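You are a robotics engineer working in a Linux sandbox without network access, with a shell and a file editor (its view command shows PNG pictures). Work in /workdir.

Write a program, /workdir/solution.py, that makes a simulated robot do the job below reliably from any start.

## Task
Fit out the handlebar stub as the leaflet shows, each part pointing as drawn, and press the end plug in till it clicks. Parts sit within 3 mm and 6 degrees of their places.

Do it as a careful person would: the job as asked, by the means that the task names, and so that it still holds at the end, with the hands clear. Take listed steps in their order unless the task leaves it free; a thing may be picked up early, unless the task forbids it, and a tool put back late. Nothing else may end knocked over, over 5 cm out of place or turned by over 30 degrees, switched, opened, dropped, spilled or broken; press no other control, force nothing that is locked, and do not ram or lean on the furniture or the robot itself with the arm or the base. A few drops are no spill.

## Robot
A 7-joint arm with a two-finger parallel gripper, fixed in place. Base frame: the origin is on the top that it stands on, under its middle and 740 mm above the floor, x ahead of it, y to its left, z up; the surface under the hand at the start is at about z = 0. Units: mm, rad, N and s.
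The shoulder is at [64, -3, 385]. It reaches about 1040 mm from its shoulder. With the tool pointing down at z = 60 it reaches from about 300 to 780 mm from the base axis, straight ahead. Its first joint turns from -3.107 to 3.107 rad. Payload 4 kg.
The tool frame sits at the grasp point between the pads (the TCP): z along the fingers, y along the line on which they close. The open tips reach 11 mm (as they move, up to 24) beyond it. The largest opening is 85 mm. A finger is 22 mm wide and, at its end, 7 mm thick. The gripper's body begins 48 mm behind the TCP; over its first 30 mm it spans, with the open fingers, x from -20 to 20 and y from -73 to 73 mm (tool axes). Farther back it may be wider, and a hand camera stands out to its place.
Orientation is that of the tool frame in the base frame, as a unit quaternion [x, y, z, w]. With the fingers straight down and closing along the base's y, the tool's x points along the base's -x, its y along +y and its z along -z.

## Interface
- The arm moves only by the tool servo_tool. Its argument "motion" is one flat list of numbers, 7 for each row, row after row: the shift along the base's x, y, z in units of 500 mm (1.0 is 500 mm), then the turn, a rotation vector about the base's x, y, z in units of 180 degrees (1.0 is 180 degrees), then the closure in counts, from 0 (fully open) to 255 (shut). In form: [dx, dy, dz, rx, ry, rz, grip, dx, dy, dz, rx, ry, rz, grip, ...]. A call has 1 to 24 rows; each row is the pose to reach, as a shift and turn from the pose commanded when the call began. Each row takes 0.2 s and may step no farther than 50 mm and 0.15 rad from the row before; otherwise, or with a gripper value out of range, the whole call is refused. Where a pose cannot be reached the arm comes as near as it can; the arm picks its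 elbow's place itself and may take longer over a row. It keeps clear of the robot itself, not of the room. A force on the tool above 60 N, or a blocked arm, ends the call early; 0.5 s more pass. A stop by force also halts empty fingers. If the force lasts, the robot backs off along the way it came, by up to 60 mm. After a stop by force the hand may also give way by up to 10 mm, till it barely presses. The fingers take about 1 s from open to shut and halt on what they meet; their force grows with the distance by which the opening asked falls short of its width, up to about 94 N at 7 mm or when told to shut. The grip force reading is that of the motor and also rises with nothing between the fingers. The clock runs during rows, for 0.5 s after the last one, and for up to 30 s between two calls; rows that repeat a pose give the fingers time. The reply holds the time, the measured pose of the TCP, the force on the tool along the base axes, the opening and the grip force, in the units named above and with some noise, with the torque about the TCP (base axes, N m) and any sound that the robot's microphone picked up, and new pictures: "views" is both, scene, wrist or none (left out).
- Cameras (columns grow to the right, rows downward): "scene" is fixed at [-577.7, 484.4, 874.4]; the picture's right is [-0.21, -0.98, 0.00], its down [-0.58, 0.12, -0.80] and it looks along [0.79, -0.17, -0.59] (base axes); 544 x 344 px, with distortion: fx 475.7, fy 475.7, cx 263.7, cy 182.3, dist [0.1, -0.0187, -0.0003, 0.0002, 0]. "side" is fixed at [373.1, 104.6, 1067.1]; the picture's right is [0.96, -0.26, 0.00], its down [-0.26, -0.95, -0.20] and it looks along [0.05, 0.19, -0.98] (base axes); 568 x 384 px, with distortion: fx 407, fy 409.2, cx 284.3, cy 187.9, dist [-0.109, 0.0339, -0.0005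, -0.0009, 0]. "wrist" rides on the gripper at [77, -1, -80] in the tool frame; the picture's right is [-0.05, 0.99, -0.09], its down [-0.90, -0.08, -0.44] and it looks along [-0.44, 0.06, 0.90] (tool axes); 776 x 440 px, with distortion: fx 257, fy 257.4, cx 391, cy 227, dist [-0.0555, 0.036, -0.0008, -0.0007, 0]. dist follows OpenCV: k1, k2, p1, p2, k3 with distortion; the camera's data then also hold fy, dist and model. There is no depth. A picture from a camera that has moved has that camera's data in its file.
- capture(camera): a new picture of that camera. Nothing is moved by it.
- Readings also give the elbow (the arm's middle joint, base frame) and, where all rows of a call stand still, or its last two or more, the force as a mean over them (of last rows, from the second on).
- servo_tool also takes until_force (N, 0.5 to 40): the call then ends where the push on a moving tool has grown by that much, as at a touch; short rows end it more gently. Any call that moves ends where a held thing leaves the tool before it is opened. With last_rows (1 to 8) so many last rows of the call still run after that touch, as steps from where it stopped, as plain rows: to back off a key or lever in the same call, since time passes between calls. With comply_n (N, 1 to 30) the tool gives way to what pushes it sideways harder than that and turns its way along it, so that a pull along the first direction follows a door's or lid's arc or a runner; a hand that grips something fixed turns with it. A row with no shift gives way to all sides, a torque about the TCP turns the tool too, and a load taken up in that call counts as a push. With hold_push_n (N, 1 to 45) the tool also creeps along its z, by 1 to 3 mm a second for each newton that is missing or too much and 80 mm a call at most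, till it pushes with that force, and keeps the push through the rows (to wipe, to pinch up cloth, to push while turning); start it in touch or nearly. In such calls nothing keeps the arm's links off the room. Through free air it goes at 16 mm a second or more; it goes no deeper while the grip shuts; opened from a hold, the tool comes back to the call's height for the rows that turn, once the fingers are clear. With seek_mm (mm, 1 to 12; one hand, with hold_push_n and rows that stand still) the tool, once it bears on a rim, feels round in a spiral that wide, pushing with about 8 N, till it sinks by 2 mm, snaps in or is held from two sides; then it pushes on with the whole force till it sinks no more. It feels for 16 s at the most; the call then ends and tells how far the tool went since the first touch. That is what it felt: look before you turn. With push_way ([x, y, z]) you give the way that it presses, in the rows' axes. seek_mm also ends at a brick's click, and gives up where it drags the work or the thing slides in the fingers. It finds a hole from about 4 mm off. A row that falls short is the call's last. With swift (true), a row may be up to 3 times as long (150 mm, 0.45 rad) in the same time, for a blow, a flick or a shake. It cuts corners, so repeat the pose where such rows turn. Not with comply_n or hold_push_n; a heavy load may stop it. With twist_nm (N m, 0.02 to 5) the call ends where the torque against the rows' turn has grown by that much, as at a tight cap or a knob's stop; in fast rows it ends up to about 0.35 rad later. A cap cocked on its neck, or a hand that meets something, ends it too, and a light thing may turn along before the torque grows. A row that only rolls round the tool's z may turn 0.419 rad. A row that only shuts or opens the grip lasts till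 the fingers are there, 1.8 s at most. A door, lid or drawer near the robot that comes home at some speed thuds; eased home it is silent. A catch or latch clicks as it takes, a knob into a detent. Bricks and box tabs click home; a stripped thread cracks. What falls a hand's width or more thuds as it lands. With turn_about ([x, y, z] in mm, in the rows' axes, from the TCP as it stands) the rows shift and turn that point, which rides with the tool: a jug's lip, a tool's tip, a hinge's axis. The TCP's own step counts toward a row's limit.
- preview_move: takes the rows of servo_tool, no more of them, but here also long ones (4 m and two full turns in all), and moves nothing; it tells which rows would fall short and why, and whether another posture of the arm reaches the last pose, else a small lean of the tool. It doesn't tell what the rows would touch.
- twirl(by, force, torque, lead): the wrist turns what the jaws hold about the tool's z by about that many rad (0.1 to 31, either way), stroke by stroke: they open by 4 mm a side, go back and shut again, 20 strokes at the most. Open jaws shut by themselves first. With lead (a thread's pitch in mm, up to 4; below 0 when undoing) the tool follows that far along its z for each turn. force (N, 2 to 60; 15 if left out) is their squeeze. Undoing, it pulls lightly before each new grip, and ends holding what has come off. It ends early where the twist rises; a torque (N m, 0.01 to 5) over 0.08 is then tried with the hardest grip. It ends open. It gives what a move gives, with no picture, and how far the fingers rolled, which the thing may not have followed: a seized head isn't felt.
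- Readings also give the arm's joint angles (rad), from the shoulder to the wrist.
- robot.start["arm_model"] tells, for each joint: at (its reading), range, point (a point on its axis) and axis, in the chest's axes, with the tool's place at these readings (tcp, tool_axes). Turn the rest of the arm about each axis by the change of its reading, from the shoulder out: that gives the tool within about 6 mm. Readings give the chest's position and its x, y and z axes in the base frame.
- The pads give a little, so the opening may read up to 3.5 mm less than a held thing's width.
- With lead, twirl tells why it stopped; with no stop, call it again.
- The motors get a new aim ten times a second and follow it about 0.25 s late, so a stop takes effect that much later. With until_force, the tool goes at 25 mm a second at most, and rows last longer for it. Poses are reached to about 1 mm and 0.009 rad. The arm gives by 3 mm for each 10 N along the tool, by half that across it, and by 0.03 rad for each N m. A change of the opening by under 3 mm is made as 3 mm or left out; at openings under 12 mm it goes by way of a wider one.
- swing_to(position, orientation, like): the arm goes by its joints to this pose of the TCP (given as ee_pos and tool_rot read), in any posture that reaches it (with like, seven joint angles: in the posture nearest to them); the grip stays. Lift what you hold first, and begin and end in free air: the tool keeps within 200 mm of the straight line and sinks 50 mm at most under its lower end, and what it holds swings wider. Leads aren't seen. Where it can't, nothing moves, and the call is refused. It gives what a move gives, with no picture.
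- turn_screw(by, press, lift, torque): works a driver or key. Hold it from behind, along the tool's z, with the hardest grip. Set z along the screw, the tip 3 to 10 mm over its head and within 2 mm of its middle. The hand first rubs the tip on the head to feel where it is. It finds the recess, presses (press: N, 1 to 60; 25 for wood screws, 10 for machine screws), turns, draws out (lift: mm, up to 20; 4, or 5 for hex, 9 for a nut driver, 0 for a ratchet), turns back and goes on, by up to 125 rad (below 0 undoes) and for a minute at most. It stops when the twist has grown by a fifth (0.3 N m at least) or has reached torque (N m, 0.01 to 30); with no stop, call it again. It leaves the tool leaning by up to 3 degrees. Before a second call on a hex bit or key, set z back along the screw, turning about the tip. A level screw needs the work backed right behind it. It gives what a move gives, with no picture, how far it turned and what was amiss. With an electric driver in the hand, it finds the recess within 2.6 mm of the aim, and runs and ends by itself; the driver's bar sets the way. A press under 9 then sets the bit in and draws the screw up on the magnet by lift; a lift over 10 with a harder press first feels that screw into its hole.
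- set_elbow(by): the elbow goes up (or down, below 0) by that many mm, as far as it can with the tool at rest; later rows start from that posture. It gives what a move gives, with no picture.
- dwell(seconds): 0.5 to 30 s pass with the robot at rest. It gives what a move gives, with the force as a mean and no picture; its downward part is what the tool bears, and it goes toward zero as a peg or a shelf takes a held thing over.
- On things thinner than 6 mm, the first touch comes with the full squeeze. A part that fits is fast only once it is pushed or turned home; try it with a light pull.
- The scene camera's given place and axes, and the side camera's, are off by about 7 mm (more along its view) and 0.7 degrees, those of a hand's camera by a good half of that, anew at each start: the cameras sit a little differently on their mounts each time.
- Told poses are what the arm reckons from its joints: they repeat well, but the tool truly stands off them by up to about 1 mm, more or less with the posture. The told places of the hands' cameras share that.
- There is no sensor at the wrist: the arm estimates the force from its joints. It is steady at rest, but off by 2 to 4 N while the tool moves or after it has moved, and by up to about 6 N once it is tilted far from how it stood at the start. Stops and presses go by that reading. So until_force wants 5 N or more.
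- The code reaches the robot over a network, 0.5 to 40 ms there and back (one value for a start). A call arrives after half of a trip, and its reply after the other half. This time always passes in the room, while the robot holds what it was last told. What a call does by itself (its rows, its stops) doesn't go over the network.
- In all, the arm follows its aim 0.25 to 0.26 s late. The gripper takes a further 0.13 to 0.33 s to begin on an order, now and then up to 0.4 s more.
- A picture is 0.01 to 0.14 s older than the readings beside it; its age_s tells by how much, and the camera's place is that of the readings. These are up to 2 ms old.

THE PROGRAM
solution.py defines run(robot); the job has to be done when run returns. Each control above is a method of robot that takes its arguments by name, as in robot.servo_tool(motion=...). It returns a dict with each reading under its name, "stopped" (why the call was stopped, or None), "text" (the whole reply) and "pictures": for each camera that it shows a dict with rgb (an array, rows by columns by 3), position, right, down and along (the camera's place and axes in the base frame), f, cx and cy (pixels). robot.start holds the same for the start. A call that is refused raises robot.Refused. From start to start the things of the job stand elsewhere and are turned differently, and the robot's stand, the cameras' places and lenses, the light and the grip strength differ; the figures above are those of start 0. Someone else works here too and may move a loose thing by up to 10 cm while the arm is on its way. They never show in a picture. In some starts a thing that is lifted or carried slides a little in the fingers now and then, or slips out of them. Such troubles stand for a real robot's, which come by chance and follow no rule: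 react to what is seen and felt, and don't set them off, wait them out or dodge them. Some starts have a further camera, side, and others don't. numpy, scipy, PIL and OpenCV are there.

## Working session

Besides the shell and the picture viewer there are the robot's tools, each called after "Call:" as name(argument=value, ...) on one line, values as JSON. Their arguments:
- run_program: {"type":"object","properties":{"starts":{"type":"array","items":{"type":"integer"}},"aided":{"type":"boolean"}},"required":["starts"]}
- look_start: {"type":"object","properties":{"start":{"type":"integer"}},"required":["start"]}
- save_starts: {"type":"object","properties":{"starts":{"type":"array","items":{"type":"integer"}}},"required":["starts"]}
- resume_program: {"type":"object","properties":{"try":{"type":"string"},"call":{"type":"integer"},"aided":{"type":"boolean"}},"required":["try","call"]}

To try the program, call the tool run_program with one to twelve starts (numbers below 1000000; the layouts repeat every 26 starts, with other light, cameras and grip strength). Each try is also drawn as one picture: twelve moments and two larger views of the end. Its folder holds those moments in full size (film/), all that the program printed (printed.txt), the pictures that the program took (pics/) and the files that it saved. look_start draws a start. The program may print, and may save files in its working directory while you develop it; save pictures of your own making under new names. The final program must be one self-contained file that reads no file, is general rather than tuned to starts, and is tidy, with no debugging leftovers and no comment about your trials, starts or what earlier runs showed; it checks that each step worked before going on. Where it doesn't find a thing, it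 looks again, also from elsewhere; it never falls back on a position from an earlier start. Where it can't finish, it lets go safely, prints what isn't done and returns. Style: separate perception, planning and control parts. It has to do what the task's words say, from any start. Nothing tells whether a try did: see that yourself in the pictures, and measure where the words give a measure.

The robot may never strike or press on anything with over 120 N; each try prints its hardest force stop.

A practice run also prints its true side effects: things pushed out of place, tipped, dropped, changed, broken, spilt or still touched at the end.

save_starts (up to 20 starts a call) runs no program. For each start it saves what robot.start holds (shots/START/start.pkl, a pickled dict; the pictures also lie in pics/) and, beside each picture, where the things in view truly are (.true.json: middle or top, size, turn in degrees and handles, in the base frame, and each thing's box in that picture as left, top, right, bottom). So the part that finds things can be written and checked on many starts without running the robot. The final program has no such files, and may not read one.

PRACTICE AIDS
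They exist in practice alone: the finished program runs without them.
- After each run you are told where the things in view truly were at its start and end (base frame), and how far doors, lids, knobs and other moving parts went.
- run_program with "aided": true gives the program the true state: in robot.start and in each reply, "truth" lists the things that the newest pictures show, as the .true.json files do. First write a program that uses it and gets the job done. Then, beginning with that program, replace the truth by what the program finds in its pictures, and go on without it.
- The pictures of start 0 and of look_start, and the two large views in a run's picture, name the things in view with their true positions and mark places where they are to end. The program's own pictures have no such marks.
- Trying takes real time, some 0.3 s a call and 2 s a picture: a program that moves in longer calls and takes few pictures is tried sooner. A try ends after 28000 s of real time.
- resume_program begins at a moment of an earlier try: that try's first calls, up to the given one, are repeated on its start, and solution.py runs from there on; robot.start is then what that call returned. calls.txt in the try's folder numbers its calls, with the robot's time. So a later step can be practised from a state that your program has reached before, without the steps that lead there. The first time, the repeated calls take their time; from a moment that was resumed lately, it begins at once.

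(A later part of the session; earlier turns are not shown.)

```bash
cd /workdir; cat src/m_control.py src/z_debug.py; cat src/b_models.py
```

```text
# =============================================================================
# Control
# =============================================================================

SHUT = 1.5


class Setback(Exception):
    """A step didn't work; it may be tried again."""


class Hindered(Setback):
    """The arm didn't get where it was sent."""


class Impasse(Setback):
    """A setback that a further try seldom mends."""


class Arm:
    """Moves the arm and the fingers, and takes the pictures."""

    def __init__(self, robot):
        self.robot, self.reading = robot, robot.start
        self.kinematics, self.mount = Kinematics(robot.start), Mount()
        self.aim, self.asked_opening = self.pose, OPENINGS[-1]
        self.gripping, self.heard = False, ""

    @property
    def pose(self):
        return Pose(Rotation.from_quat(self.reading["tool_rot"]).as_matrix(),
                    self.reading["ee_pos"])

    @property
    def joints(self):
        return np.array(self.reading["joint angles"])

    @property
    def height(self):
        return self.reading["ee_pos"][2]

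    @property
    def opening(self):
        return self.reading["grip_width"]

    @property
    def held_width(self):
        """The opening with what the pads give under a light squeeze."""
        return self.opening - 0.8 + self.reading["grip_force"] / 10

    @property
    def load(self):
        return self.reading["wrist_force"][2]

    @property
    def clicked(self):
        return "snap" in self.heard or "click" in self.heard

    def call(self, control, aim, **arguments):
        """Runs a control that ends at the aim. Tells whether it got there."""
        try:
            self.reading = getattr(self.robot, control)(**arguments)
        except self.robot.Refused as refusal:
            raise Hindered(f"a move was refused ({refusal})") from None
        self.heard += str(self.reading.get("heard", ""))
        arrived = not self.reading["stopped"] and self.pose.distance(aim, 60) < 3
        self.aim = aim if arrived else self.pose
        if self.gripping and (self.reading["grip_force"] < 0.4 or self.opening < SHUT):
            self.gripping = False
            raise Setback("it slipped out of the fingers")
        return arrived

    def servo(self, rows, views="none", **options):
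        closure = round(np.interp(self.asked_opening, OPENINGS, COUNTS))
        motion = [[*shift / 500, *spin / np.pi, closure] for shift, spin in map(self.aim.gap, rows)]
        return self.call("servo_tool", rows[-1], motion=np.ravel(motion).tolist(), views=views,
                         **options)

    def trace(self, poses, step, **options):
        """Goes through the poses in straight lines. Tells whether nothing stopped it."""
        rows = []
        for a, b in zip([self.aim, *poses], poses):
            count = int(a.distance(b, 250) / step) + 1
            rows += [a.toward(b, (i + 1) / count) for i in range(count)]
        return all(self.servo(rows[i:i + 24], **options) for i in range(0, len(rows), 24))

    def reach(self, poses, step):
        """Goes through the poses, and makes up for ending short. Tells whether it got there."""
        return self.trace(poses, step) or not self.reading["stopped"] and self.trace(poses[-1:], 10)

    def move(self, poses, step=25):
        if not self.reach(poses, step):
            raise Hindered("the arm didn't reach a pose")

    def feel(self, poses, force=10, step=4):
        """Goes slowly through the poses. Tells whether it ended early at a touch."""
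        for _ in range(5):
            if self.trace(poses, step, until_force=force):
                return False
            before, poses = self.pose, poses[-1:]
            if self.trace(poses, step, until_force=force):
                return False
            if self.pose.distance(before, 0) < 3:
                break
        return True

    def swing(self, tool):
        for pose, joints in self.kinematics.legs(self.joints, tool):
            try:
                self.call("swing_to", pose, position=pose.p.tolist(), like=joints.tolist(),
                          orientation=Rotation.from_matrix(pose.R).as_quat().tolist())
            except Hindered:
                self.trace([pose], 20)
            if self.reading["stopped"] or self.pose.distance(pose, 60) > 12:
                raise Hindered("a swing didn't reach its end")

    def spread(self, opening):
        self.gripping, self.asked_opening = False, opening
        if not self.servo([self.aim] * 3):
            self.servo([self.aim] * 3)

    def grip(self, width, squeezes, force):
        """Squeezes a thing by one amount after the other till it is held with the force.
        Tells whether it is held at all."""
        for opening in width - np.array(squeezes):
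            if opening < self.asked_opening and not (self.gripping and self.reading["grip_force"] > force):
                self.spread(opening)
                self.gripping = self.reading["grip_force"] > 1.1 and SHUT < self.opening < width + 4
        return self.gripping

    def ease(self, opening):
        """Opens a little without letting go."""
        self.asked_opening = opening
        self.servo([self.aim] * 3)

    def wring(self, centre, depth):
        """Sinks by a depth while turning to and fro round the vertical through a centre."""
        sways = 7.5 * DEG * np.array([1, 2, 1, 0, -1, -2, -1, 0])
        self.servo([self.aim.turned(turn(Z * sway), centre).shifted(-depth * i / len(sways) * Z)
                    for i, sway in enumerate(sways, 1)])

    def press(self, force, rows, **options):
        """Pushes straight down with the force, from where the tool stands."""
        self.servo([self.aim] * rows, hold_push_n=force, push_way=[0, 0, -1], **options)
        self.aim = self.pose

    def look(self):
        self.servo([self.aim], views="wrist")
        return View(self.reading["pictures"]["wrist"], self.mount,
                    hand_in_sight(self.pose, self.opening))


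# ---- dev only ----
import pickle as _pk, time as _tm, traceback as _tb
_LOG=[]; _REC=[]
_LIVE=[]
def _log(*a):
    _LOG.append(' '.join(str(x) for x in a))
    if _LIVE: _LIVE[0].write(_LOG[-1]+'\n'); _LIVE[0].flush()
def _r(x,n=1): return np.round(np.asarray(x,float),n).tolist()
class _Proxy:
    def __init__(s,robot):
        s._r=robot; s.Refused=robot.Refused; s.start=robot.start; _REC.append(('start',{},s._strip(robot.start))); s.n=0
    def _strip(s,r):
        r=dict(r); r['pictures']={k:dict(p,rgb=cv2.imencode('.png',np.ascontiguousarray(p['rgb']),[cv2.IMWRITE_PNG_COMPRESSION,1])[1]) for k,p in r.get('pictures',{}).items()}; return r
    def __getattr__(s,name):
        def f(**k):
            try: r=getattr(s._r,name)(**k)
            except s.Refused as e: _REC.append((name,k,str(e))); _log('      REFUSED',name,e); raise
            s.n+=1
            _REC.append((name,k,s._strip(r)))
            o={a:b for a,b in k.items() if a not in('motion','views','position','orientation','like','push_way')}
            m=k.get('motion'); st=r['stopped']
            _log(f"      #{s.n} {r['time_s']:.0f}s {name[:5]}",(f"{len(m)//7}r {_r(np.array(m[-7:-4])*500)}" if m else ''),*o.values(),'->',_r(r['ee_pos']),'F',_r(r['wrist_force'],0),'w',r['grip_width'],r['grip_force'],'PIC' if r.get('pictures') else '',r.get('heard',''),('touch' if 'as much as was asked' in st else st) if st else '','SHORT' if 'reach' in r['text'] else '',r.get('the tool went since the first touch',''))
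            return r
        return f
def _wrap(cls,name,before=None,after=None):
    g=getattr(cls,name)
    def f(self,*a,**k):
        c=before(self,*a,**k) if before else None
        t=_tm.process_time(); r=g(self,*a,**k)
        if after: after(self,r,c,_tm.process_time()-t,*a,**k)
        return r
    setattr(cls,name,f)
def _b(b): return None if b is None else f"{_r(b.pose.p)} yaw {bearing(b.pose.R[:,0])/DEG:.1f} up {_r(b.pose.R[2],2)}"
def _acc(a):
    g=a.grasp; f=g.family; R=a.poses[0].R
    d=((f[0].centre,)+f[1:]) if f and isinstance(f[0],Pinch) else f"{_r(g.tool((0,0,14)),0)} w{g.width:.0f} lean {np.arccos(min(1,-R[2,2]))/DEG*np.sign(-R[2,0]):.0f}"
    return f"[{d} open {a.opening:.0f} n{len(a.poses)} c{a.cost:.2f} at {_r(a.body.pose.p,0)} tilt {np.arccos(np.clip(a.body.axis[2],-1,1))/DEG:.0f}]"
def _err(part,b):
    T=[t for t in next((r[2]['truth'] for r in _REC[::-1] if not isinstance(r[2],str) and r[2].get('truth')),[]) if t['name'].endswith(part.kind.name)]
    if not T or b is None: return ''
    c=(b.corners.min(0)+b.corners.max(0))/2; t=min(T,key=lambda t:np.linalg.norm(t['centre']-c))
    return f" | err {_r(c-t['centre'])} yaw {0 if part.kind.round else wrap(bearing(b.pose.R[:,0])-t['yaw']*DEG)/DEG:.1f} tilt {np.arccos(np.clip(b.axis[2],-1,1))/DEG:.0f}/{t.get('tilt')}"
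def _sh(self,r,b0,t,part,views,play,frame=None,**k):
    known=self.bodies(part); b=part.body; d,s=b0.pose.gap(b.pose); R=frame.R if frame else np.eye(3)
    _log('    follow',{PUSHED:"pushed",SQUASHED:"pushed",STANDING:'top',LYING:'lying',IN_HAND:'hand',BY_WALL:'hand',ON_STUB:'stub'}[play],part.kind.name,'' if r else 'LOST','d',_r(d@R),'rot',_r(s@R/DEG),f'sup {support(b0,views,known):.2f}>{support(b,views,known):.2f}',
         f"off {b.pose.p[2]-self.seat(part).pose.p[2]:.1f} {self.yaw_on_stub(b)/DEG:.1f} merit {self.search_for(part,views,False).merit(b):.2f}" if play is ON_STUB else '',_err(part,b))
def _mv(s,r,c,t,p): _log('PLAN',*((r.part.kind.name,{'MOUNT':'stub','STRAIGHTEN':'stub'}.get(r.purpose.name,r.purpose.name),_acc(r.picking),_acc(r.placing)) if r else ['NONE']),f'{t:.1f}s')
_wrap(Scene,'follow',lambda s,p,*a,**k:p.body,_sh)
_wrap(Scene,'tube_offset',None,lambda s,r,c,t,*a:_log('    tube',_r(r,2)))
_wrap(Scene,'forget',lambda s,p:_log('    forget',p.kind.name))
_wrap(Scene,'locate',None,lambda s,r,c,t,p,v,*a:_log('    locate',p.kind.name,_b(r),r and round(s.search_for(p,v).merit(r),2),f'{t:.1f}s',_err(p,r)))
_wrap(Scene,'locate_on_stub',None,lambda s,r,c,t,p,v,*a:_log('    locate on stub',p.kind.name,_b(r),f'{t:.1f}s',_err(p,r)))
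_wrap(Scene,'__init__',None,lambda s,r,c,t,st,v:_log('scene',_b(s.stub),round(s.stub.scale,3),'top',_r(s.tube_top[2]),'mount',_r(v[0].mount.error[:3]),f'{t:.0f}s'))
_wrap(Planner,'next_move',None,_mv)
_wrap(Planner,'straightening',lambda s,p:_log('STRAIGHTEN',p.kind.name),_mv)
_wrap(Job,'line_up',None,lambda s,r,c,t,*a:_log('    rim',_r(r),'end',_r(s.way.poses[0].p)))
_wrap(Planner,'low_route',None,lambda s,r,c,t,*a:_tb.extract_stack()[-3].name=='carry_to' and _log('    route',r and (len(r),[round(p.p[2]) for p in r[::max(1,len(r)//8)]+r[-1:]]),f'{t:.1f}s'))
_wrap(Job,'set_down',lambda s,w:_log('    set_down',w and _acc(w)))
_print=print
def print(*a): _log('!!',*a)
_run=run
def run(robot):
    import resource
    _LIVE.append(open('log.txt','w'))
    try: _run(_Proxy(robot))
    except Exception: print(_tb.format_exc()[-900:])
    finally: _log('MB',resource.getrusage(0).ru_maxrss//1000,'cpu',round(_tm.process_time())); _pk.dump(_REC,open('rec.pkl','wb'))


# =============================================================================
# Models of the parts, the stub and the hand
# =============================================================================

BORE = 11.45
TUBE_RADIUS = 11.1
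TUBE_TOP = 206.5
COLLAR_TOP = 22.0

# Logarithms of red over green and blue over green against white paper, and of the
# brightness against the top: the usual values, then their spreads.
COLOURS = {
    "teal": ((-0.15, 0.0, -0.3), (0.07, 0.08, 0.35)),
    "steel": ((0.02, 0.0, 0.0), (0.07, 0.1, 0.6)),
    "grey": ((-0.01, 0.02, -0.27), (0.05, 0.08, 0.3)),
    "white": ((-0.01, -0.01, 0.35), (0.05, 0.07, 0.25)),
    "black": ((0.06, -0.04, -1.3), (0.12, 0.18, 0.45)),
    "yellow": ((0.13, -0.85, 0.12), (0.1, 0.3, 0.3)),
    "brass": ((0.26, -0.75, -0.3), (0.13, 0.3, 0.45)),
    "orange": ((0.52, -0.6, -0.1), (0.18, 0.35, 0.4)),
    "blue": ((-0.25, 0.68, -0.2), (0.25, 0.26, 0.5)),
}


def sleeve(colour, radius, height):
    """A bored round body, as its chamfered edges show it."""
    return Rod(colour, (0, 0, 0.4), (0, 0, height - 0.4), radius, BORE)


def mark(height, *corners):
    return [(x, y, height) for x, y in corners]


STUB = Shape(
    Box("teal", (-44.8, 44.8), (-34.8, 34.8), (0.3, 7.5)),
    Rod("teal", (0, 0, 7.5), (0, 0, COLLAR_TOP - 0.5), 17),
    Rod("steel", (0, 0, COLLAR_TOP), (0, 0, 186), TUBE_RADIUS, rims=(0,)),
    Rod("steel", (0, 0, 185), (0, 0, TUBE_TOP), TUBE_RADIUS, 8.9, rims=(1,)),
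    marks=[mark(8, (21.6, -5.1), (31, -5.1), (31, -12.3), (44.5, 0), (31, 12.3),
                (31, 5.1), (21.6, 5.1))])
TUBE_END = Shape(Rod("steel", (0, 0, 170), (0, 0, TUBE_TOP), TUBE_RADIUS, 8.9, rims=(1,)))


@dataclass(frozen=True)
class Pinch:
    """A place for the pads on an upright part. Their lowest corner goes a depth below
    the centre. Yaws are the sides on which the hand's camera may be, and lean is the
    best lean toward that side (degrees). Spots tell where on the pads the centre may
    lie, from -1 at one edge to 1 at the other."""

    centre: tuple
    width: float
    depth: float
    yaws: tuple = tuple(range(0, 360, 15))
    lean: float = 0
    cost: float = 0.0
    spots: tuple = (0,)


def awkward_pinch(width, height):
    """On the bored body from any side, if only with the edges of the pads."""
    return Pinch((0, 0, height / 2), width, height / 2 - 1.5, tuple(range(0, 360, 10)),
                 cost=2.5, spots=(0, -0.8, 0.8))


@dataclass(frozen=True, eq=False)
class Kind:
    """A kind of part. Its frame has z along the bore and, once it is fitted as the
    leaflet draws it, x along the arrow on the stub's foot. A round one is the same at
    any turn about z, a reversible one when turned over about x. Fallen lists the
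    directions that may point up when it lies on another face. Spans are the centres,
    directions and widths of the pinches that then suit it best. The tolerance is the
    angle (degrees) by which it may point wrong, its middle within 3 mm. Slides are
    the heights over its seat at which it may be let go, with their costs. Lead is how
    far it has to be on the tube to stay there, and push the force that this may take."""

    name: str
    height: float
    shape: Shape
    pinches: tuple
    fallen: tuple
    spans: tuple = ()
    round: bool = False
    reversible: bool = False
    soft: bool = False
    tolerance: float = 6
    slides: tuple = ((0, 0), (5, 0.6), (12, 1.2), (25, 2))
    lead: float = 3.5
    push: float = 9

    def tilt(self, up):
        """How far from upright it is with this direction up."""
        return np.arccos(np.clip(abs(up[2]) if self.reversible else up[2], -1, 1))

    def stands(self, pose):
        return self.tilt(pose.R[2]) < 4 * DEG

    def reversal(self, scale):
        return Pose(turn(X * np.pi), self.height * scale * Z)


BLADE = [(50.1, 0, 14.5), (45.2, 0, 35.4), (46.1, 0, 60.1), (53.1, 0, 90.6), (60.1, 0, 102.6)]

SHIFTER = Kind(
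    "gear shifter", 14,
    Shape(sleeve("grey", 15.6, 14),
          Box("grey", (-48.6, -14.6), (-15.1, 15.1), (0.8, 13.5)),
          Box("yellow", (-71.4, -48.6), (-11.7, -5.2), (2.9, 13.1)),
          marks=[mark(14, (-44.4, -6.1), (-22, -6.1), (-22, 6.1), (-44.4, 6.1))]),
    pinches=(Pinch((-34, 0, 7), 31, 5.5, (180,)), Pinch((-30, 0, 7), 31, 5.5, (0,)),
             Pinch((0, 0, 7), 31.2, 5.5, (-15, 0, 15), cost=0.5), awkward_pinch(31.2, 14),
             Pinch((-42, 0, 7), 31, 5.5, (180,), cost=0.8, spots=(0, -0.6, 0.6)),
             Pinch((-16.5, 0, 7), 64.4, 5.5, (90, 270), cost=1.5, spots=(-0.7, 0.7))),
    fallen=(-Z, Y, -Y))
LEVER = Kind(
    "brake lever", 16,
    Shape(sleeve("steel", 15.7, 16),
          Box("steel", (-22.7, -15), (-5.6, 5.6), (2.4, 13.4)),
          Box("steel", (15, 58), (-6.4, 6.4), (0.8, 15.2)),
          *[Rod("black", a, b, 5, rims=()) for a, b in zip(BLADE[:3], BLADE[1:4])],
          Rod("black", BLADE[3], BLADE[4], 5, rims=(1,))),
    pinches=(Pinch((53, 0, 90), 10, 12, (180,), lean=-10),
             Pinch((53, 0, 90), 10, 12, (0,), cost=0.8), awkward_pinch(31.4, 16)),
    fallen=((-0.16, 1, 0), (-0.16, -1, 0), (-1, 0, 0.07)))
BELL = Kind(
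    "bell", 12,
    Shape(sleeve("black", 15, 12),
          Box("black", (-5.8, 5.8), (-22.1, -14), (0.6, 4)),
          Box("black", (-5.8, 5.8), (-22.1, -19), (4, 25.4)),
          Rod("brass", (0, -22.1, 21.4), (0, -27.8, 21.4), 17.6, rims=(0,)),
          Dome("brass", (0, -27.3, 21.4), (0, -40.8, 21.4), 17.6)),
    pinches=(Pinch((0, 0, 6), 30, 4.5, (75, 105, 45, 135)),
             Pinch((0, 0, 6), 30, 4.5, (90, 60, 120), cost=0.2),
             Pinch((0, -25, 21.4), 35.2, 10, (90, 270), cost=0.8), awkward_pinch(30, 12)),
    fallen=(Y, (0, 0.41, 0.91), (0, -0.59, -0.81), (1, -0.1, 0.1), (-1, -0.1, 0.1)),
    spans=(((0, -12.9, 15.5), Y, 56),))
RING = Kind(
    "lock ring", 10, Shape(sleeve("orange", 16, 10)),
    pinches=(Pinch((0, 0, 5), 32, 3.5),), fallen=(X,), round=True, reversible=True,
    slides=((0, 0), (15, 0.4), (30, 0.75), (45, 1.1)))
GRIP = Kind(
    "rubber grip", 96, Shape(sleeve("black", 15.5, 96)),
    pinches=(Pinch((0, 0, 82), 31, 13),), fallen=(X,), round=True, reversible=True, soft=True,
    slides=((0, 0), (5, 0.1), (15, 0.4), (30, 1), (44, 1.1), (48, 1.4)))
BAR_END = Kind(
    "bar end", 24,
    Shape(sleeve("blue", 16.5, 24),
          Box("blue", (-23, -15.5), (-5.7, 5.7), (6.2, 17.8)),
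          Rod("blue", (13, 0, 12), (114.1, 0, 12), 11.1, rims=(1,))),
    pinches=(Pinch((0, 0, 12), 33, 9, (165, 195)),
             Pinch((0, 0, 12), 33, 9, (-15, 15), cost=0.3),
             Pinch((40, 0, 12), 22.2, 9, (0, 180), cost=0.6),
             Pinch((80, 0, 12), 22.2, 9, (0, 180), cost=3.5), awkward_pinch(33, 24)),
    fallen=((-0.05, 1, 0),), spans=(((0, 13.5, 12), Z, 24), ((0, -13.5, 12), Z, 24)),
    reversible=True, tolerance=3.7)
PLUG = Kind(
    "end plug", 9,
    Shape(Rod("white", (0, 0, 0.3), (0, 0, 7.8), 14),
          Rod("white", (0, 0, -14), (0, 0, 0.3), 8.3, rims=(0,))),
    pinches=(Pinch((0, 0, 4), 28, 5),), fallen=(-Z, (0.93, 0, 0.37), X), round=True,
    slides=((4, 0),), lead=5, push=18)

LEAFLET_ORDER = (SHIFTER, LEVER, BELL, RING, GRIP, RING, BAR_END, PLUG)

MAST = np.array([-70, 115])
ROBOT_STAND = Body(Shape(Box("black", (-130, 135), (-145, 230), (0, 115)),
                         Rod("black", (*MAST, 100), (*MAST, 700), 90),
                         Rod("white", (60, 0, 100), (60, 0, 440), 75)), Pose())

OPENINGS, COUNTS = (0, 13.1, 31.9, 52.1, 69.5, 85.2), (255, 215, 160, 100, 50, 0)
PAD_WIDTH, PAD_LENGTH = 22, 37.5
PAD_MIDDLE = Pose(p=14 * Z)
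OPEN_PAD_EDGES = np.vstack([
    line_samples(*np.multiply(line, (1, side, 1)), pitch) for side in (-1, 1) for *line, pitch in [
        ((-11, 42.6, -22), (-11, 42.6, 6), 1), ((-6, 42.6, 11), (6, 42.6, 11), 1),
        ((9.6, 44, 9.6), (9.6, 48.5, 9.6), 0.3), ((11, 44, -26.5), (11, 49, -26.5), 0.5),
        ((9, 42.6, -26.5), (-9, 42.6, -26.5), 2)]])


def finger_reach(opening):
    """How far the finger tips stand beyond the TCP: they swing on links."""
    return 24 - 57.15 + np.sqrt(57.15 ** 2 - (opening / 2 - 6.2) ** 2)


def link(a, b, width, thickness):
    """A bar of a finger's linkage between two (y, z) places of the tool frame."""
    a, b = np.array([0, *a]), np.array([0, *b])
    slant = turn(X * np.arctan2(a[1] - b[1], b[2] - a[2]))
    return Box("black", (-width / 2, width / 2), (-thickness / 2, thickness / 2),
               (-4, np.linalg.norm(b - a) + 4), Pose(slant, a))


def finger_solids(opening):
    tip, y = finger_reach(opening), opening / 2
    knee = np.interp(opening, (13, 85), (56, 63)), np.interp(opening, (13, 85), (-63, -84))
    solids = []
    for side in (-1, 1):
        solids += [
            Box("black", (-11, 11), (side * y, side * (y + 7)), (tip - PAD_LENGTH, tip)),
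            Box("black", (-7.5, 7.5), (side * (y + 6), side * (y + 13)), (tip - 42, tip - 4.5)),
            link((side * (y + 7.5), tip - 45), (side * (y + 24), tip - 48), 27, 13),
            link((side * (y + 7), tip - 45), (side * 12.7, -76), 37, 12),
            link((side * (y + 25), tip - 48), (side * knee[0], knee[1]), 39, 12),
            link((side * 30, -84), (side * knee[0], knee[1]), 20, 20)]
    return solids


PALM = (Box("black", (-16, 16), (-24, 24), (-70, -48)),
        Box("black", (-18, 18), (-42, 42), (-100, -66)),
        Rod("black", (0, 0, -97), (0, 0, -250), 39))


def hand_in_sight(tool, opening):
    """What the hand's camera sees of the hand."""
    return Body(Shape(*finger_solids(opening), *PALM), tool)


class Hand:
    """The gripper with its camera, whose pose is given, in the tool frame."""

    def __init__(self, camera):
        self.wrist = Shape(*PALM,
                           Rod("white", (0, 0, -245), (0, 0, -350), 52),
                           Box("black", (-55, -33), (-18, 18), (-116, -79)),
                           Box("white", (30, 77), (-47, 47), (-162, -136)),
                           Box("black", (-13, 13), (-13, 13), (-27, -1), camera),
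                           Rod("black", (35, 0, -117), camera((0, 0, -18)), 7))

    @lru_cache(64)
    def pieces(self, opening):
        """Pads, links and wrist, each with the distance that it keeps from things."""
        fingers = finger_solids(opening)
        pads = fingers[0], fingers[len(fingers) // 2]
        return ((Shape(*pads), 1), (Shape(*[s for s in fingers if s not in pads]), 3),
                (self.wrist, 6))
```

```bash
cd /workdir; sed -n 314,385p src/h_plan.py; cat src/f_scene.py
```

```text
    def way_up(self, tool, body, straight, aside):
        """Poses from the tool's up to the swing level, or None if some are out of reach."""
        poses = [tool] + ([tool.shifted(aside + 50 * Z)] if aside.any() else [])
        rise = self.swing_level - min(body.bottom, tool.p[2] - 22)
        high = tool.shifted(aside + rise * Z)
        if not self.kinematics.reaches(high):
            poses.append(tool.shifted(aside + straight * Z))
        poses.append(self.kinematics.drawn_in(high))
        return poses if all(map(self.kinematics.reaches, poses)) else None

    def arm_strain(self, postures):
        """The most strain in the postures; over 1 if the forearm nears the stub."""
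        strain = 0
        for joints in postures:
            forearm = Rod("white", *self.kinematics.forward(joints)[1][[3, 5]], 75)
            strain = max(strain, self.kinematics.strain(joints),
                         2 * (forearm.distance(self.scene.tube_top) < 0))
        return strain

    def over_relief(self, poses, opening):
        """Whether the hand stays above the top and what isn't modelled on it."""
        for shape, distance in self.hand.pieces(round(opening)):
            if poses[0](shape.corners)[:, 2].min() < self.scene.level + distance - 0.5:
                return False
            for pose in poses:
                points = pose(shape.skin(10))
                if (points[:, 2] < self.heights[self.scene.relief.index(points)]).any():
                    return False
        return True

    def clearance(self, poses, opening, body, carried=None):
        """The spare room between a body and the hand, with what it carries, on its way."""
        shifts = np.vstack([np.linspace(a.p, b.p, 2 + int(np.linalg.norm(b.p - a.p) / 7))
                            for a, b in zip(poses, poses[1:])]) - poses[0].p
        pieces = [(Body(shape, poses[0]), d) for shape, d in self.hand.pieces(round(opening))]
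        room = 20.0
        for piece, distance in pieces + ([(carried, None)] if carried else []):
            corners = piece.corners
            low, high = corners.min(0) + shifts.min(0) - 25, corners.max(0) + shifts.max(0) + 25
            points = body.skin[np.all((body.skin > low) & (body.skin < high), 1)]
            if len(points):
                if piece is carried:
                    distance = min(0, piece.shape.gap(piece.own(points)) - 4)
                passing = shifts[shifts[:, 2] <= points[:, 2].max() - low[2]]
                swept = piece.own((points - passing[:, None]).reshape(-1, 3))
                room = min(room, piece.shape.gap(swept) * piece.scale - distance)
        return room

    def access(self, part, body, grasp, on_stub=False, aslant=False):
        """The best way to a part's body in a grasp, or None. A leaning hand comes from
        above if it can or is to go along the tube, else along its fingers; aslant, it
        prefers that."""
        tool = body.pose @ grasp.tool
        if not self.kinematics.reaches(tool) or any(tool.distance(p, 100) < 40 for p in self.shunned):
            return None
        straight = self.scene.tube_top[2] + 30 - body.bottom if on_stub else 60
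        asides = [0 * Z]
        if tool.R[2, 2] > -0.97 and (aslant or not on_stub):
            asides.append(-50 * heading(bearing(tool.R[:, 2])))
        for aside in asides[::-1] if aslant else asides:
            poses = self.way_up(tool, body, straight, aside)
            if not poses:
                continue
            strain = self.arm_strain(self.kinematics.postures(
                Pose(tool.R, p) for p in np.linspace(poses[-1].p, tool.p, 4)))
            if strain <= 1 and (grasp.by_wall or self.clearance([tool, tool], grasp.width + 4, body) > -0.5):
                found = None
                for spare in (9,) if on_stub or grasp.by_wall else (18, 9):
                    option = Access(body, grasp, grasp.width + spare, poses,
                                    strain + 0.3 * aside.any() + 0.2 * (spare < 18), [])
                    found = cheapest([found, self.checked(option, part, on_stub)])


# =============================================================================
# Perception: the scene
# =============================================================================

ALL_DIRECTIONS = [np.sqrt(1 - z * z) * heading(2.4 * i) + z * Z
                  for i, z in enumerate(np.linspace(-0.97, 0.97, 36))]


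def find_stub(views, near):
    """The stub as the hand's camera shows it round a place, or None."""
    calibrate_on_fingers(views)
    found = []
    for foot in [near, *spot_stub_feet(views)[:4]]:
        if np.linalg.norm(foot - near) < 350 and any(v.shows(foot[None])[0] for v in views):
            search = Search(STUB, 1.0, views, Palette(views, foot))
            for guess in search.guesses([foot], 0, [np.eye(3)], 2):
                stub = refine(guess, views, (10, 10, 5, 0, 0, 0.2), (5, 3, 2, 1.5))
                found.append((search.merit(stub), stub))
    merit, stub = max(found, key=lambda result: result[0], default=(0, None))
    return stub if merit > 0.25 else None


@dataclass(eq=False)
class Part:
    """One of the leaflet's parts. It has no body while its place isn't known. Tried
    are the grasps in which it has been let go in order to stand it up. Misfits count
    the failures that call for another kind of grasp. It was missed at the places where
    the hand has gone for it in vain."""

    kind: Kind
    body: Body = None
    tried: tuple = ()
    misfits: int = 0
    missed_at: tuple = ()

    @property
    def upright(self):
        return self.kind.stands(self.body.pose)


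@dataclass(frozen=True)
class Play:
    """How far a part may be off along and round three axes, as a rule and after a jolt,
    the blurs with which it is fitted as a rule, and the least support that bears a fit out."""

    usual: tuple
    jolt: tuple
    blurs: tuple = (3, 2, 1.2, 0.8)
    least: float = 0.27


STANDING = Play((1.5, 1.5, 0.3, 0, 0, 2 * DEG), (10, 10, 0, 0, 0, 0.2))
LYING = Play((1.5, 1.5, 0.4, DEG, DEG, 2 * DEG), (10, 10, 0, 0, 0, 0.2))
IN_HAND = Play((0.1,) * 3 + (0.1 * DEG,) * 3, (7, 0, 7, 0.15, 0.15, 0.15), (1.2, 0.8))
PUSHED = replace(IN_HAND, jolt=(0, 0, 7, 0.05, 0.15, 0))
SQUASHED = replace(IN_HAND, jolt=(0, 0, 10, 0.05, 0.15, 0), least=0.4)
BY_WALL = Play((1.5, 0.5, 1.5) + (1.5 * DEG,) * 3, IN_HAND.jolt)
ON_STUB = Play((0.2, 0.2, 0.15, 0.3 * DEG, 0.3 * DEG, 6 * DEG), (0, 0, 12, 0, 0, 0.25),
               (3, 3, 2, 2, 1.2, 0.8))


class Scene:
    """The stub, the parts and the room round them. The stack holds the fitted parts."""

    def __init__(self, stub, views):
        calibrate_on_fingers(views)
        self.palette = Palette(views, stub.pose.p)
        search = Search(STUB, 1.0, views[::2], self.palette)
        guesses = search.guesses([stub.middle], 0, [np.eye(3)], 1)
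        self.stub, = calibrate(guesses or [stub], views, (5, 3, 2, 1.5, 1))
        self.relief = Relief(self.stub.pose.p)
        self.parts, self.stack = [Part(kind) for kind in LEAFLET_ORDER], []
        self.lost_at, self.clutter = [], np.zeros_like(self.relief.nearby)
        self.find_missing(views)
        found = [p for p in self.loose if p.body.axis[2] > 0.999]
        self.stub, *bodies = calibrate([self.stub] + [p.body for p in found], views, (1.5, 1, 0.7))
        for part, body in zip(found, bodies):
            part.body = body

    @property
    def level(self):
        return self.stub.pose.p[2]

    @property
    def tube_top(self):
        return self.stub.point(TUBE_TOP * Z)

    @property
    def missing(self):
        return [part for part in self.parts if part.body is None]

    @property
    def loose(self):
        return [part for part in self.parts if part.body and part not in self.stack]

    @property
    def due(self):
        """The parts that may go on next."""
        return [part for part in self.parts
                if part not in self.stack and part.kind is LEAFLET_ORDER[len(self.stack)]]

    def bodies(self, but=None):
        return [self.stub] + [p.body for p in self.parts if p.body and p is not but]

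    def seat(self, part):
        """The part's body as the leaflet draws it."""
        step = (self.stack.index(part) if part in self.stack
                else LEAFLET_ORDER.index(part.kind, len(self.stack)))
        below = sum(kind.height for kind in LEAFLET_ORDER[:step])
        height = TUBE_TOP if part.kind is PLUG else COLLAR_TOP + below
        return Body(part.kind.shape, Pose(self.stub.pose.R, self.stub.point(height * Z)),
                    self.stub.scale)

    def overhung_by(self, part):
        """The loose parts that the hand could hardly get at once this one is fitted."""
        outline = self.seat(part).skin
        return [other for other in self.loose if other.kind is not part.kind
                and np.hypot(*(outline - other.body.middle).T[:2]).min() < 30]

    def off_tube(self, body):
        """How far the tube's end is from the line of a part's bore."""
        return np.hypot(*body.pose.local(self.tube_top)[:2])

    def on_tube(self, part):
        return self.off_tube(part.body) < 6 and part.body.bottom < self.tube_top[2] - part.kind.lead

    def yaw_on_stub(self, body):
        return bearing(body.pose.R[:, 0] @ self.stub.pose.R)

    def is_down(self, part):
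        """Whether a fitted part rests on the one below. A plug need only stand straight."""
        if part.kind is PLUG:
            return part.kind.tilt(part.body.axis) < 10 * DEG
        return part.body.pose.p[2] < self.seat(part).pose.p[2] + 4

    def sits_well(self, part, share):
        """Whether a fitted part is down and points right within a share of its tolerance."""
        return self.is_down(part) and (
            part.kind.round or abs(self.yaw_on_stub(part.body)) < share * part.kind.tolerance * DEG)

    def search_for(self, part, views, alone=True):
        return Search(part.kind.shape, self.stub.scale, views, self.palette, self.bodies(part), alone)

    def sight(self, part, body, views):
        """How many times over the views show a body of the part."""
        return sum(view.shows(body.skin, self.bodies(part)).mean() for view in views)

    def locate(self, part, views):
        """The part's body on the top, or None. It is looked for upright, then fallen, then
        leaning on something; the less likely a pose is, the more merit it has to show."""
        search, allowed = self.search_for(part, views), self.relief.top & ~self.clutter
        seeds, best, score = search.seeds(self.relief.places + 8 * Z, allowed, 6), None, 0
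        for ups, count, leeway, doubt, enough in (
                ([Z], 1 if part.kind.round else 4, (5, 5, 0, 0, 0, 0.2), 0, 1),
                (part.kind.fallen, 7, (5, 5, 0.3, 0.05, 0.05, 0.2), 0.05, 0.42),
                (ALL_DIRECTIONS, 16, (5, 5, 2, 0.2, 0.2, 0.2), 0.09, 0.33)):
            rests = [turn_onto(unit(up), Z) for up in ups]
            for guess in search.guesses(seeds[:1 + 24 // len(ups)], self.level, rests, count, 3):
                body = refine(guess, views, leeway, (4, 2.5, 1.5, 1), search.known)
                misses = sum(np.linalg.norm(body.middle - place) < 25 for place in part.missed_at)
                merit = search.merit(body) - doubt - 0.06 * misses
                if (merit > score and allowed[self.relief.index(body.middle)]
                        and self.sight(part, body, views) > 1.4):
                    best, score = body, merit
            if score > enough:
                return best
        return None

    def locate_on_stub(self, part, views):
        """The body of the part that went on last, or None. It may be at any height and
        turn, or hang cocked on the tube's end."""
        search, seat = self.search_for(part, views, alone=False), self.seat(part)
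        turns = [seat.pose.R @ turn(Z * yaw) for yaw in ([0] if part.kind.round else ALL_YAWS)]
        level = [Pose(rotation, seat.pose.p + rise * Z) for rotation in turns
                 for rise in np.arange(0, self.tube_top[2] - seat.bottom + 1, 8)]
        on_end = Pose(p=(seat.pose.p[2] - seat.bottom) * Z)
        cocked = [Pose(turn(heading(side) * tilt * DEG) @ rotation, self.tube_top - 4 * Z) @ on_end
                  for rotation in turns for side in ALL_YAWS[::2] for tilt in (12, 28, 44)]
        bodies = []
        for poses, leeway in ((level, (0.2, 0.2, 1, 0.005, 0.005, 0.2)), (cocked, (1, 1, 1, 0.1, 0.1, 0.2))):
            bodies += [refine(guess, views, leeway, (4, 2.5, 1.5, 1), search.known, guess.pose)
                       for guess in sorted(map(seat.at, poses), key=search.colour_share)[-4:]]
        return search.best(bodies, 0.33)

    def find_missing(self, views):
        """Looks for the parts that are missing, and for those that seem to have moved."""
        for view in views:
            self.relief.carve(view, self.palette)
        moved = [part for part in self.loose if self.sight(part, part.body, views) > 1.5
                 and support(part.body, views, self.bodies(part)) < 0.35]
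        plainest_last = BAR_END, RING, GRIP, SHIFTER, BELL, PLUG, LEVER
        for part in sorted(self.missing + moved, key=lambda p: plainest_last.index(p.kind)):
            part.body = self.locate(part, views) or part.body
        if not self.missing:
            self.clutter = np.isfinite(self.relief.heights(self.bodies()))

    def forget(self, part):
        self.lost_at.append(np.append(part.body.middle[:2], self.level))
        part.body = None

    def watch(self, view):
        """Forgets the loose parts in whose place the view shows the bare top."""
        for part in self.loose:
            inside, others = part.body.point(part.kind.shape.filling[::7]), self.bodies(part)
            seen = view.shows(inside, others)
            bare = sample(self.palette.read(view)[1], view.project(inside[seen]))
            if seen.mean() > 0.5 and bare.mean() > 0.6 and support(part.body, [view], others) < 0.3:
                self.forget(part)

    def follow(self, part, views, play, frame=None, earlier=()):
        """Fits a part anew, also to the earlier views unless it has had a jolt since.
        Tells whether the views bear it out, as far as they show it."""
        others = self.bodies(part)
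        frame = frame or Pose(p=part.body.pose.p if part in self.stack else part.body.middle)
        if self.sight(part, part.body, views) < 0.25:
            return True
        body = refine(part.body, [*earlier, *views], play.usual, play.blurs, others, frame)
        nudges = [0 * np.array(play.jolt)] + [sign * n for n in np.diag(play.jolt) if n.any() for sign in (-1, 1)]
        starts = [frame @ Pose(turn(n[3:]), n[:3]) @ frame.inverse() @ part.body.pose for n in nudges]
        bodies = [body] + [refine(body.at(start), views, np.maximum(np.divide(play.jolt, 4.5), play.usual),
                                  (8, 5, 3, 2, 1.2, 0.8), others, frame) for start in starts]
        shares = list(map(self.search_for(part, views, alone=False).colour_share, bodies))
        bodies = [b for b, share in zip(bodies, shares) if share > shares[0] - 0.25]
        supports = [support(b, views, others) - 0.15 * (b is not body) for b in bodies]
        if max(supports) < play.least:
            return False
        body = bodies[np.argmax(supports)]
        unspun = Pose(turn_onto(part.body.axis, body.axis) @ part.body.pose.R, body.pose.p)
        part.body = body.at(unspun) if part.kind.round else body
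        return True

    def check_stack(self, views):
        """Fits the parts on the stub anew. Forgets the last one if it isn't there."""
        last = self.stack[-1]
        for part in self.stack[:-1]:
            if not part.kind.round:
                self.follow(part, views, ON_STUB)
        self.follow(last, views, ON_STUB)
        body = (self.search_for(last, views, alone=False).best([last.body], 0.25)
                or self.locate_on_stub(last, views))
        if body:
            last.body = body
        else:
            self.forget(self.stack.pop())

    def tube_offset(self, view):
        """How far the tube's end seems to stand off its place from the arm's posture."""
        end = replace(self.stub, shape=TUBE_END)
        seen = refine(end, [view], (0.3, 0.3, 0.12, 0, 0, 0), (2.5, 1.5, 1), self.bodies()[1:])
        return seen.pose.p - end.pose.p
```

```bash
cd /workdir; cat dev/sm.py dev/lg.sh; ls runs | tail -20; python dev/sm.py 071_ | cut -c1-200 | head -90
```

```text
"""sm.py run... : one-paragraph summary per try"""
import sys,re,glob,os
for r in sys.argv[1:]:
  for d in (sorted(glob.glob(f'/workdir/runs/*_start{r}'))[-1:] if r.isdigit() else sorted(glob.glob(f'/workdir/runs/{r}*'),key=lambda d:int(d.split('start')[1]))):
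    out=[]; last={}
    for l in open(d+'/log.txt'):
        l=l.strip()
        if l.startswith('PLAN'):
            m=re.match(r'PLAN (?:\w+ )?(\w+) (stub|SHIFT|DRAG) \[(?:\(\(.*?\), (-?\d+))?',l); out.append((m[1]+{'SHIFT':'>','DRAG':' DRAG ','stub':':'}[m[2]]+(m[3] or 'tip')) if m else 'NOPLAN')
        elif l.startswith('!!'): out.append('!'+' '.join(l[3:].split(': ')[-1].split()[:3]).replace('it ',''))
        elif l.startswith('MB'): out.append(l)
        elif l.startswith('STRAI'): out.append('STRAIGHTEN')
        elif 'REFUSED' in l: out.append('REF')
        elif l.startswith('locate') and 'None' in l: out.append('none')
        elif l.startswith('#'):
            for k in('thud','snap'):
                if k in l: out.append(k)
            if re.search(r'3r \[0.0, 0.0, 0.0\] \d+ 4 ',l.replace('-0.0','0.0')): out.append('seek')
        elif l.startswith('follow stub'):
            m=re.search(r'stub (?:\w+ )?(\w+) +(LOST)? d.*off (\S+) (\S+) merit (\S+)(.*yaw (\S+))?',l); last[m[1]]=f"{m[3]}/{m[4]}"+(f"({m[7]})" if m[7] and m[7]!='0.0' else '')+f"/{m[5]}"+(m[2] or '')
    print(os.path.basename(d),', '.join(out[:60]),'|',' '.join(f'{k} {v}' for k,v in last.items()))
#!/bin/bash
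# lg.sh start : compact log of the newest run on that start
d=$(ls -d /workdir/runs/*_start$1 2>/dev/null | tail -1); [ -d /workdir/runs/$1 ] && d=/workdir/runs/$1
sed 's/  */ /g; s/\.0\([],]\)/\1/g; s/, /,/g' $d/log.txt
067_start48
067_start54
067_start56
067_start57
068_start48
068_start54
068_start58
068_start59
069_start60
069_start61
069_start62
069_start63
070_start64
070_start65
070_start66
070_start67
071_start61
071_start62
071_start66
071_start67
071_start61 grip DRAG 0, shifter:25, lever:-10, bell:45, thud, !the hand didn't, !slipped out, plug DRAG 0, bell>tip, !things aren't where, NOPLAN, NOPLAN, !the hand has, bell>tip, !things aren't wher
071_start62 shifter:45, lever:0, bell:30, !didn't go, bell:45, ring:45, grip:tip, ring:0, end:0, plug:0, thud, !slipped out, plug>tip, !the fingers didn't, plug>tip, plug>tip, thud, !slipped out, plug
071_start66 shifter:25, lever:0, !slipped out, lever>tip, lever:5, bell DRAG 0, bell:-15, !slid in, STRAIGHTEN, NOPLAN, STRAIGHTEN, NOPLAN, ring:40, STRAIGHTEN, NOPLAN, STRAIGHTEN, NOPLAN, grip:tip, !
071_start67 shifter:25, !things aren't where, shifter:25, !things aren't where, none, none, shifter:25, !things aren't where, shifter:25, !things aren't where, none, none, shifter:25, !things aren't w
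```

```bash
cd /workdir; python dev/sm.py 071_start61 071_start62 071_start66; dev/lg.sh 071_start61 | grep -n -E "PLAN|!!" | cut -c1-220 | head -60
```

```text
071_start61 grip DRAG 0, shifter:25, lever:-10, bell:45, thud, !the hand didn't, !slipped out, plug DRAG 0, bell>tip, !things aren't where, NOPLAN, NOPLAN, !the hand has, bell>tip, !things aren't where, bell>tip, !the fingers didn't, bell>tip, !the fingers didn't, bell>tip, !the fingers didn't, bell>tip, !the fingers didn't, bell>tip, !the fingers didn't, bell>tip, !the fingers didn't, bell>tip, !the fingers didn't, bell>tip, !the fingers didn't, bell>tip, !the fingers didn't, bell>tip, !the fingers didn't, bell>tip, !slid in, bell:-20, ring:45, !slipped out, STRAIGHTEN, bell:-20, ring:45, grip:tip, !doesn't stay, grip:0, !things aren't where, grip:0, thud, !slipped out, none, grip>tip, grip:0, ring:0, end:0, seek, plug:0, snap, !All parts are, MB 660 cpu 410 | shifter 0.1/1.2(0.2)/0.52 lever 0.1/0.6(-0.3)/0.49 bell 0.0/-2.5(0.6)/0.64 ring 0.0/-0.0/0.67 grip 0.0/0.0/0.67 end 0.2/1.4(0.5)/0.66 plug 0.5/-0.0/0.75
071_start62 shifter:45, lever:0, bell:30, !didn't go, bell:45, ring:45, grip:tip, ring:0, end:0, plug:0, thud, !slipped out, plug>tip, !the fingers didn't, plug>tip, plug>tip, thud, !slipped out, plug>tip, plug:0, thud, !slipped out, plug>tip, plug>tip, plug:0, snap, !All parts are, MB 596 cpu 216 | shifter -0.0/0.8(0.1)/0.65 lever 0.1/-0.6(-0.3)/0.54 bell 0.0/-0.1(-0.8)/0.62 ring 0.1/0.0/0.77 grip 0.0/-0.0/0.76 end 1.2/-0.9(0.4)/0.72 plug 0.6/-0.0/0.81
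071_start66 shifter:25, lever:0, !slipped out, lever>tip, lever:5, bell DRAG 0, bell:-15, !slid in, STRAIGHTEN, NOPLAN, STRAIGHTEN, NOPLAN, ring:40, STRAIGHTEN, NOPLAN, STRAIGHTEN, NOPLAN, grip:tip, !doesn't stay, STRAIGHTEN, NOPLAN, grip:0, !didn't go, STRAIGHTEN, bell:30, grip:tip, !doesn't stay, grip:0, ring:0, end:0, plug:0, snap, !All parts are, MB 540 cpu 243 | shifter 0.1/1.3(0.9)/0.55 lever 0.0/-0.8(-0.2)/0.51 bell 0.0/1.2(0.8)/0.59 ring 0.0/-0.0/0.68 grip 0.0/0.0/0.63 end 0.3/0.2(-0.2)/0.67 plug 0.6/-0.0/0.74
40:PLAN rubber grip DRAG [((0,0,82),0,0,0) open 47 n2 c0.41 at [435,208,-9] tilt 0] [((0,0,82),0,0,0) open 47 n2 c0.60 at [366,351,-9] tilt 0] 17.5s
64:PLAN gear shifter stub [((-34,0,7),25,180,0) open 47 n2 c0.50 at [682,-14,-9] tilt 0] [((-34,0,7),25,180,0) open 38 n2 c0.20 at [492,183,11] tilt 0] 2.1s
115:PLAN brake lever stub [((53,0,90),-10,180,0) open 27 n2 c0.00 at [652,218,-9] tilt 0] [((53,0,90),-10,180,0) open 18 n2 c0.48 at [492,183,24] tilt 0] 0.4s
166:PLAN bell stub [((0,0,6),45,90,0) open 46 n2 c2.07 at [581,84,-9] tilt 0] [((0,0,6),45,90,0) open 37 n2 c0.20 at [492,183,39] tilt 0] 3.1s
185:!! Step 3,bell: the hand didn't come clear.
187:!! Step 3,bell: it slipped out of the fingers.
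224:PLAN end plug DRAG [((0,0,4),0,0,0) open 44 n2 c0.15 at [376,116,4] tilt 0] [((0,0,4),0,0,0) open 44 n2 c0.00 at [570,45,4] tilt 0] 11.6s
247:PLAN bell SHIFT [[3,-12,13] w52 lean 30 open 70 n2 c-0.33 at [330,76,8] tilt 81] [[3,-12,13] w52 lean -51 open 70 n2 c0.00 at [702,88,-8] tilt 0] 11.7s
264:!! Step 3,bell: things aren't where they were.
266:PLAN NONE 7.8s
267:PLAN NONE 5.8s
269:!! Step 3,bell: the hand has no way to it.
285:PLAN bell SHIFT [[3,-12,14] w52 lean 25 open 70 n2 c-0.67 at [330,75,5] tilt 81] [[3,-12,14] w52 lean -56 open 70 n2 c0.12 at [702,88,-9] tilt 0] 11.7s
301:!! Step 3,bell: things aren't where they were.
303:PLAN bell SHIFT [[2,-11,15] w52 lean 20 open 70 n2 c1.28 at [332,75,12] tilt 83] [[2,-11,15] w52 lean -63 open 70 n2 c0.77 at [695,80,-9] tilt 0] 15.1s
322:!! Step 3,bell: the fingers didn't get hold of it.
339:PLAN bell SHIFT [[4,-12,13] w52 lean 35 open 70 n2 c-0.34 at [323,81,4] tilt 77] [[4,-12,13] w52 lean -42 open 70 n2 c0.00 at [702,88,-8] tilt 0] 12.1s
359:!! Step 3,bell: the fingers didn't get hold of it.
376:PLAN bell SHIFT [[2,-12,15] w52 lean 20 open 70 n2 c-0.72 at [316,91,5] tilt 82] [[2,-12,15] w52 lean -62 open 70 n2 c0.22 at [665,88,-9] tilt 0] 12.2s
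396:!! Step 3,bell: the fingers didn't get hold of it.
414:PLAN bell SHIFT [[4,-12,12] w52 lean 40 open 70 n2 c-0.12 at [312,98,5] tilt 81] [[4,-12,12] w52 lean -36 open 70 n2 c0.00 at [705,98,-8] tilt 5] 12.0s
434:!! Step 3,bell: the fingers didn't get hold of it.
451:PLAN bell SHIFT [[1,-12,15] w52 lean 15 open 70 n2 c-0.77 at [311,110,4] tilt 78] [[1,-12,15] w52 lean -63 open 70 n2 c0.54 at [665,88,-9] tilt 0] 13.0s
470:!! Step 3,bell: the fingers didn't get hold of it.
488:PLAN bell SHIFT [[-1,-12,14] w52 lean -0 open 70 n2 c-0.34 at [312,119,4] tilt 77] [[-1,-12,14] w52 lean -62 open 70 n2 c0.31 at [700,85,-6] tilt 15] 12.6s
508:!! Step 3,bell: the fingers didn't get hold of it.
527:PLAN bell SHIFT [[-1,-12,14] w52 lean 0 open 70 n2 c-0.28 at [318,133,4] tilt 78] [[-1,-12,14] w52 lean -63 open 70 n2 c0.25 at [663,92,-6] tilt 15] 14.0s
547:!! Step 3,bell: the fingers didn't get hold of it.
566:PLAN bell SHIFT [[2,-12,15] w52 lean 20 open 70 n2 c-0.72 at [307,163,4] tilt 80] [[2,-12,15] w52 lean -60 open 70 n2 c0.53 at [665,88,-9] tilt 0] 12.3s
586:!! Step 3,bell: the fingers didn't get hold of it.
604:PLAN bell SHIFT [[-1,-12,14] w52 lean -0 open 70 n2 c-0.20 at [316,185,4] tilt 78] [[-1,-12,14] w52 lean -63 open 70 n2 c0.26 at [663,92,-6] tilt 15] 12.3s
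624:!! Step 3,bell: the fingers didn't get hold of it.
644:PLAN bell SHIFT [[-1,-12,14] w52 lean 5 open 70 n2 c0.05 at [315,216,4] tilt 80] [[-1,-12,14] w52 lean -65 open 70 n2 c0.40 at [664,91,-7] tilt 10] 12.1s
663:!! Step 3,bell: the fingers didn't get hold of it.
683:PLAN bell SHIFT [[2,-12,9] w52 lean -15 open 70 n2 c1.89 at [323,225,5] tilt 82] [[2,-12,9] w52 lean 52 open 70 n2 c0.52 at [663,92,-1] tilt 15] 19.3s
710:!! Step 3,bell: it slid in the fingers.
740:PLAN bell stub [((0,-25,21.4),-20,90,0) open 50 n2 c1.37 at [705,99,-9] tilt 0] [((0,-25,21.4),-20,90,0) open 41 n2 c0.20 at [492,183,39] tilt 0] 3.2s
792:PLAN lock ring stub [((0,0,5),45,0,0) open 48 n2 c0.90 at [805,149,-9] tilt 0] [((0,0,5),45,0,0) open 39 n2 c0.20 at [492,183,50] tilt 0] 9.1s
811:!! Step 4,lock ring: it slipped out of the fingers.
833:PLAN bell stub [((0,-25,21.4),-20,90,0) open 41 n3 c0.50 at [492,183,39] tilt 0] [((0,-25,21.4),-20,90,0) open 41 n3 c0.50 at [492,183,39] tilt 0] 0.2s
887:PLAN lock ring stub [((0,0,5),45,0,0) open 48 n2 c0.90 at [796,150,-9] tilt 0] [((0,0,5),45,0,0) open 39 n2 c0.20 at [492,183,50] tilt 0] 8.7s
942:PLAN rubber grip stub [[10,5,97] w6 lean 45 open 15 n2 c0.20 at [366,351,-9] tilt 0] [[10,5,97] w6 lean 45 open 15 n2 c1.30 at [492,183,103] tilt 0] 3.2s
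964:!! Step 5,rubber grip: it doesn't stay round when it is taken by its wall.
967:PLAN rubber grip stub [((0,0,82),0,0,0) open 47 n2 c0.00 at [367,352,-9] tilt 0] [((0,0,82),0,0,0) open 38 n2 c0.20 at [492,183,59] tilt 0] 0.1s
974:!! Step 5,rubber grip: things aren't where they were.
976:PLAN rubber grip stub [((0,0,82),0,0,0) open 47 n2 c0.00 at [360,354,-9] tilt 0] [((0,0,82),0,0,0) open 38 n2 c0.20 at [492,183,59] tilt 0] 0.1s
1010:!! Step 5,rubber grip: it slipped out of the fingers.
1053:PLAN rubber grip SHIFT [[5,-0,46] w29 lean 21 open 47 n2 c0.68 at [463,229,6] tilt 91] [[5,-0,46] w29 lean -69 open 47 n2 c0.32 at [684,99,-9] tilt 0] 5.7s
1088:PLAN rubber grip stub [((0,0,82),0,0,0) open 47 n2 c0.00 at [684,99,-9] tilt 0] [((0,0,82),0,0,0) open 38 n2 c0.20 at [492,183,59] tilt 0] 0.1s
1152:PLAN lock ring stub [((0,0,5),0,0,0) open 48 n2 c0.00 at [362,318,-9] tilt 0] [((0,0,5),0,0,0) open 39 n2 c0.20 at [492,183,148] tilt 0] 0.1s
1203:PLAN bar end stub [((0,0,12),0,15,0) open 48 n2 c0.30 at [470,258,-9] tilt 0] [((0,0,12),0,15,0) open 39 n2 c0.20 at [492,183,157] tilt 0] 0.5s
1258:PLAN end plug stub [((0,0,4),0,0,0) open 44 n2 c0.00 at [570,45,4] tilt 0] [((0,0,4),0,0,0) open 35 n2 c0.20 at [492,183,185] tilt 0] 0.1s
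1338:!! All parts are fitted and the plug has clicked.
```

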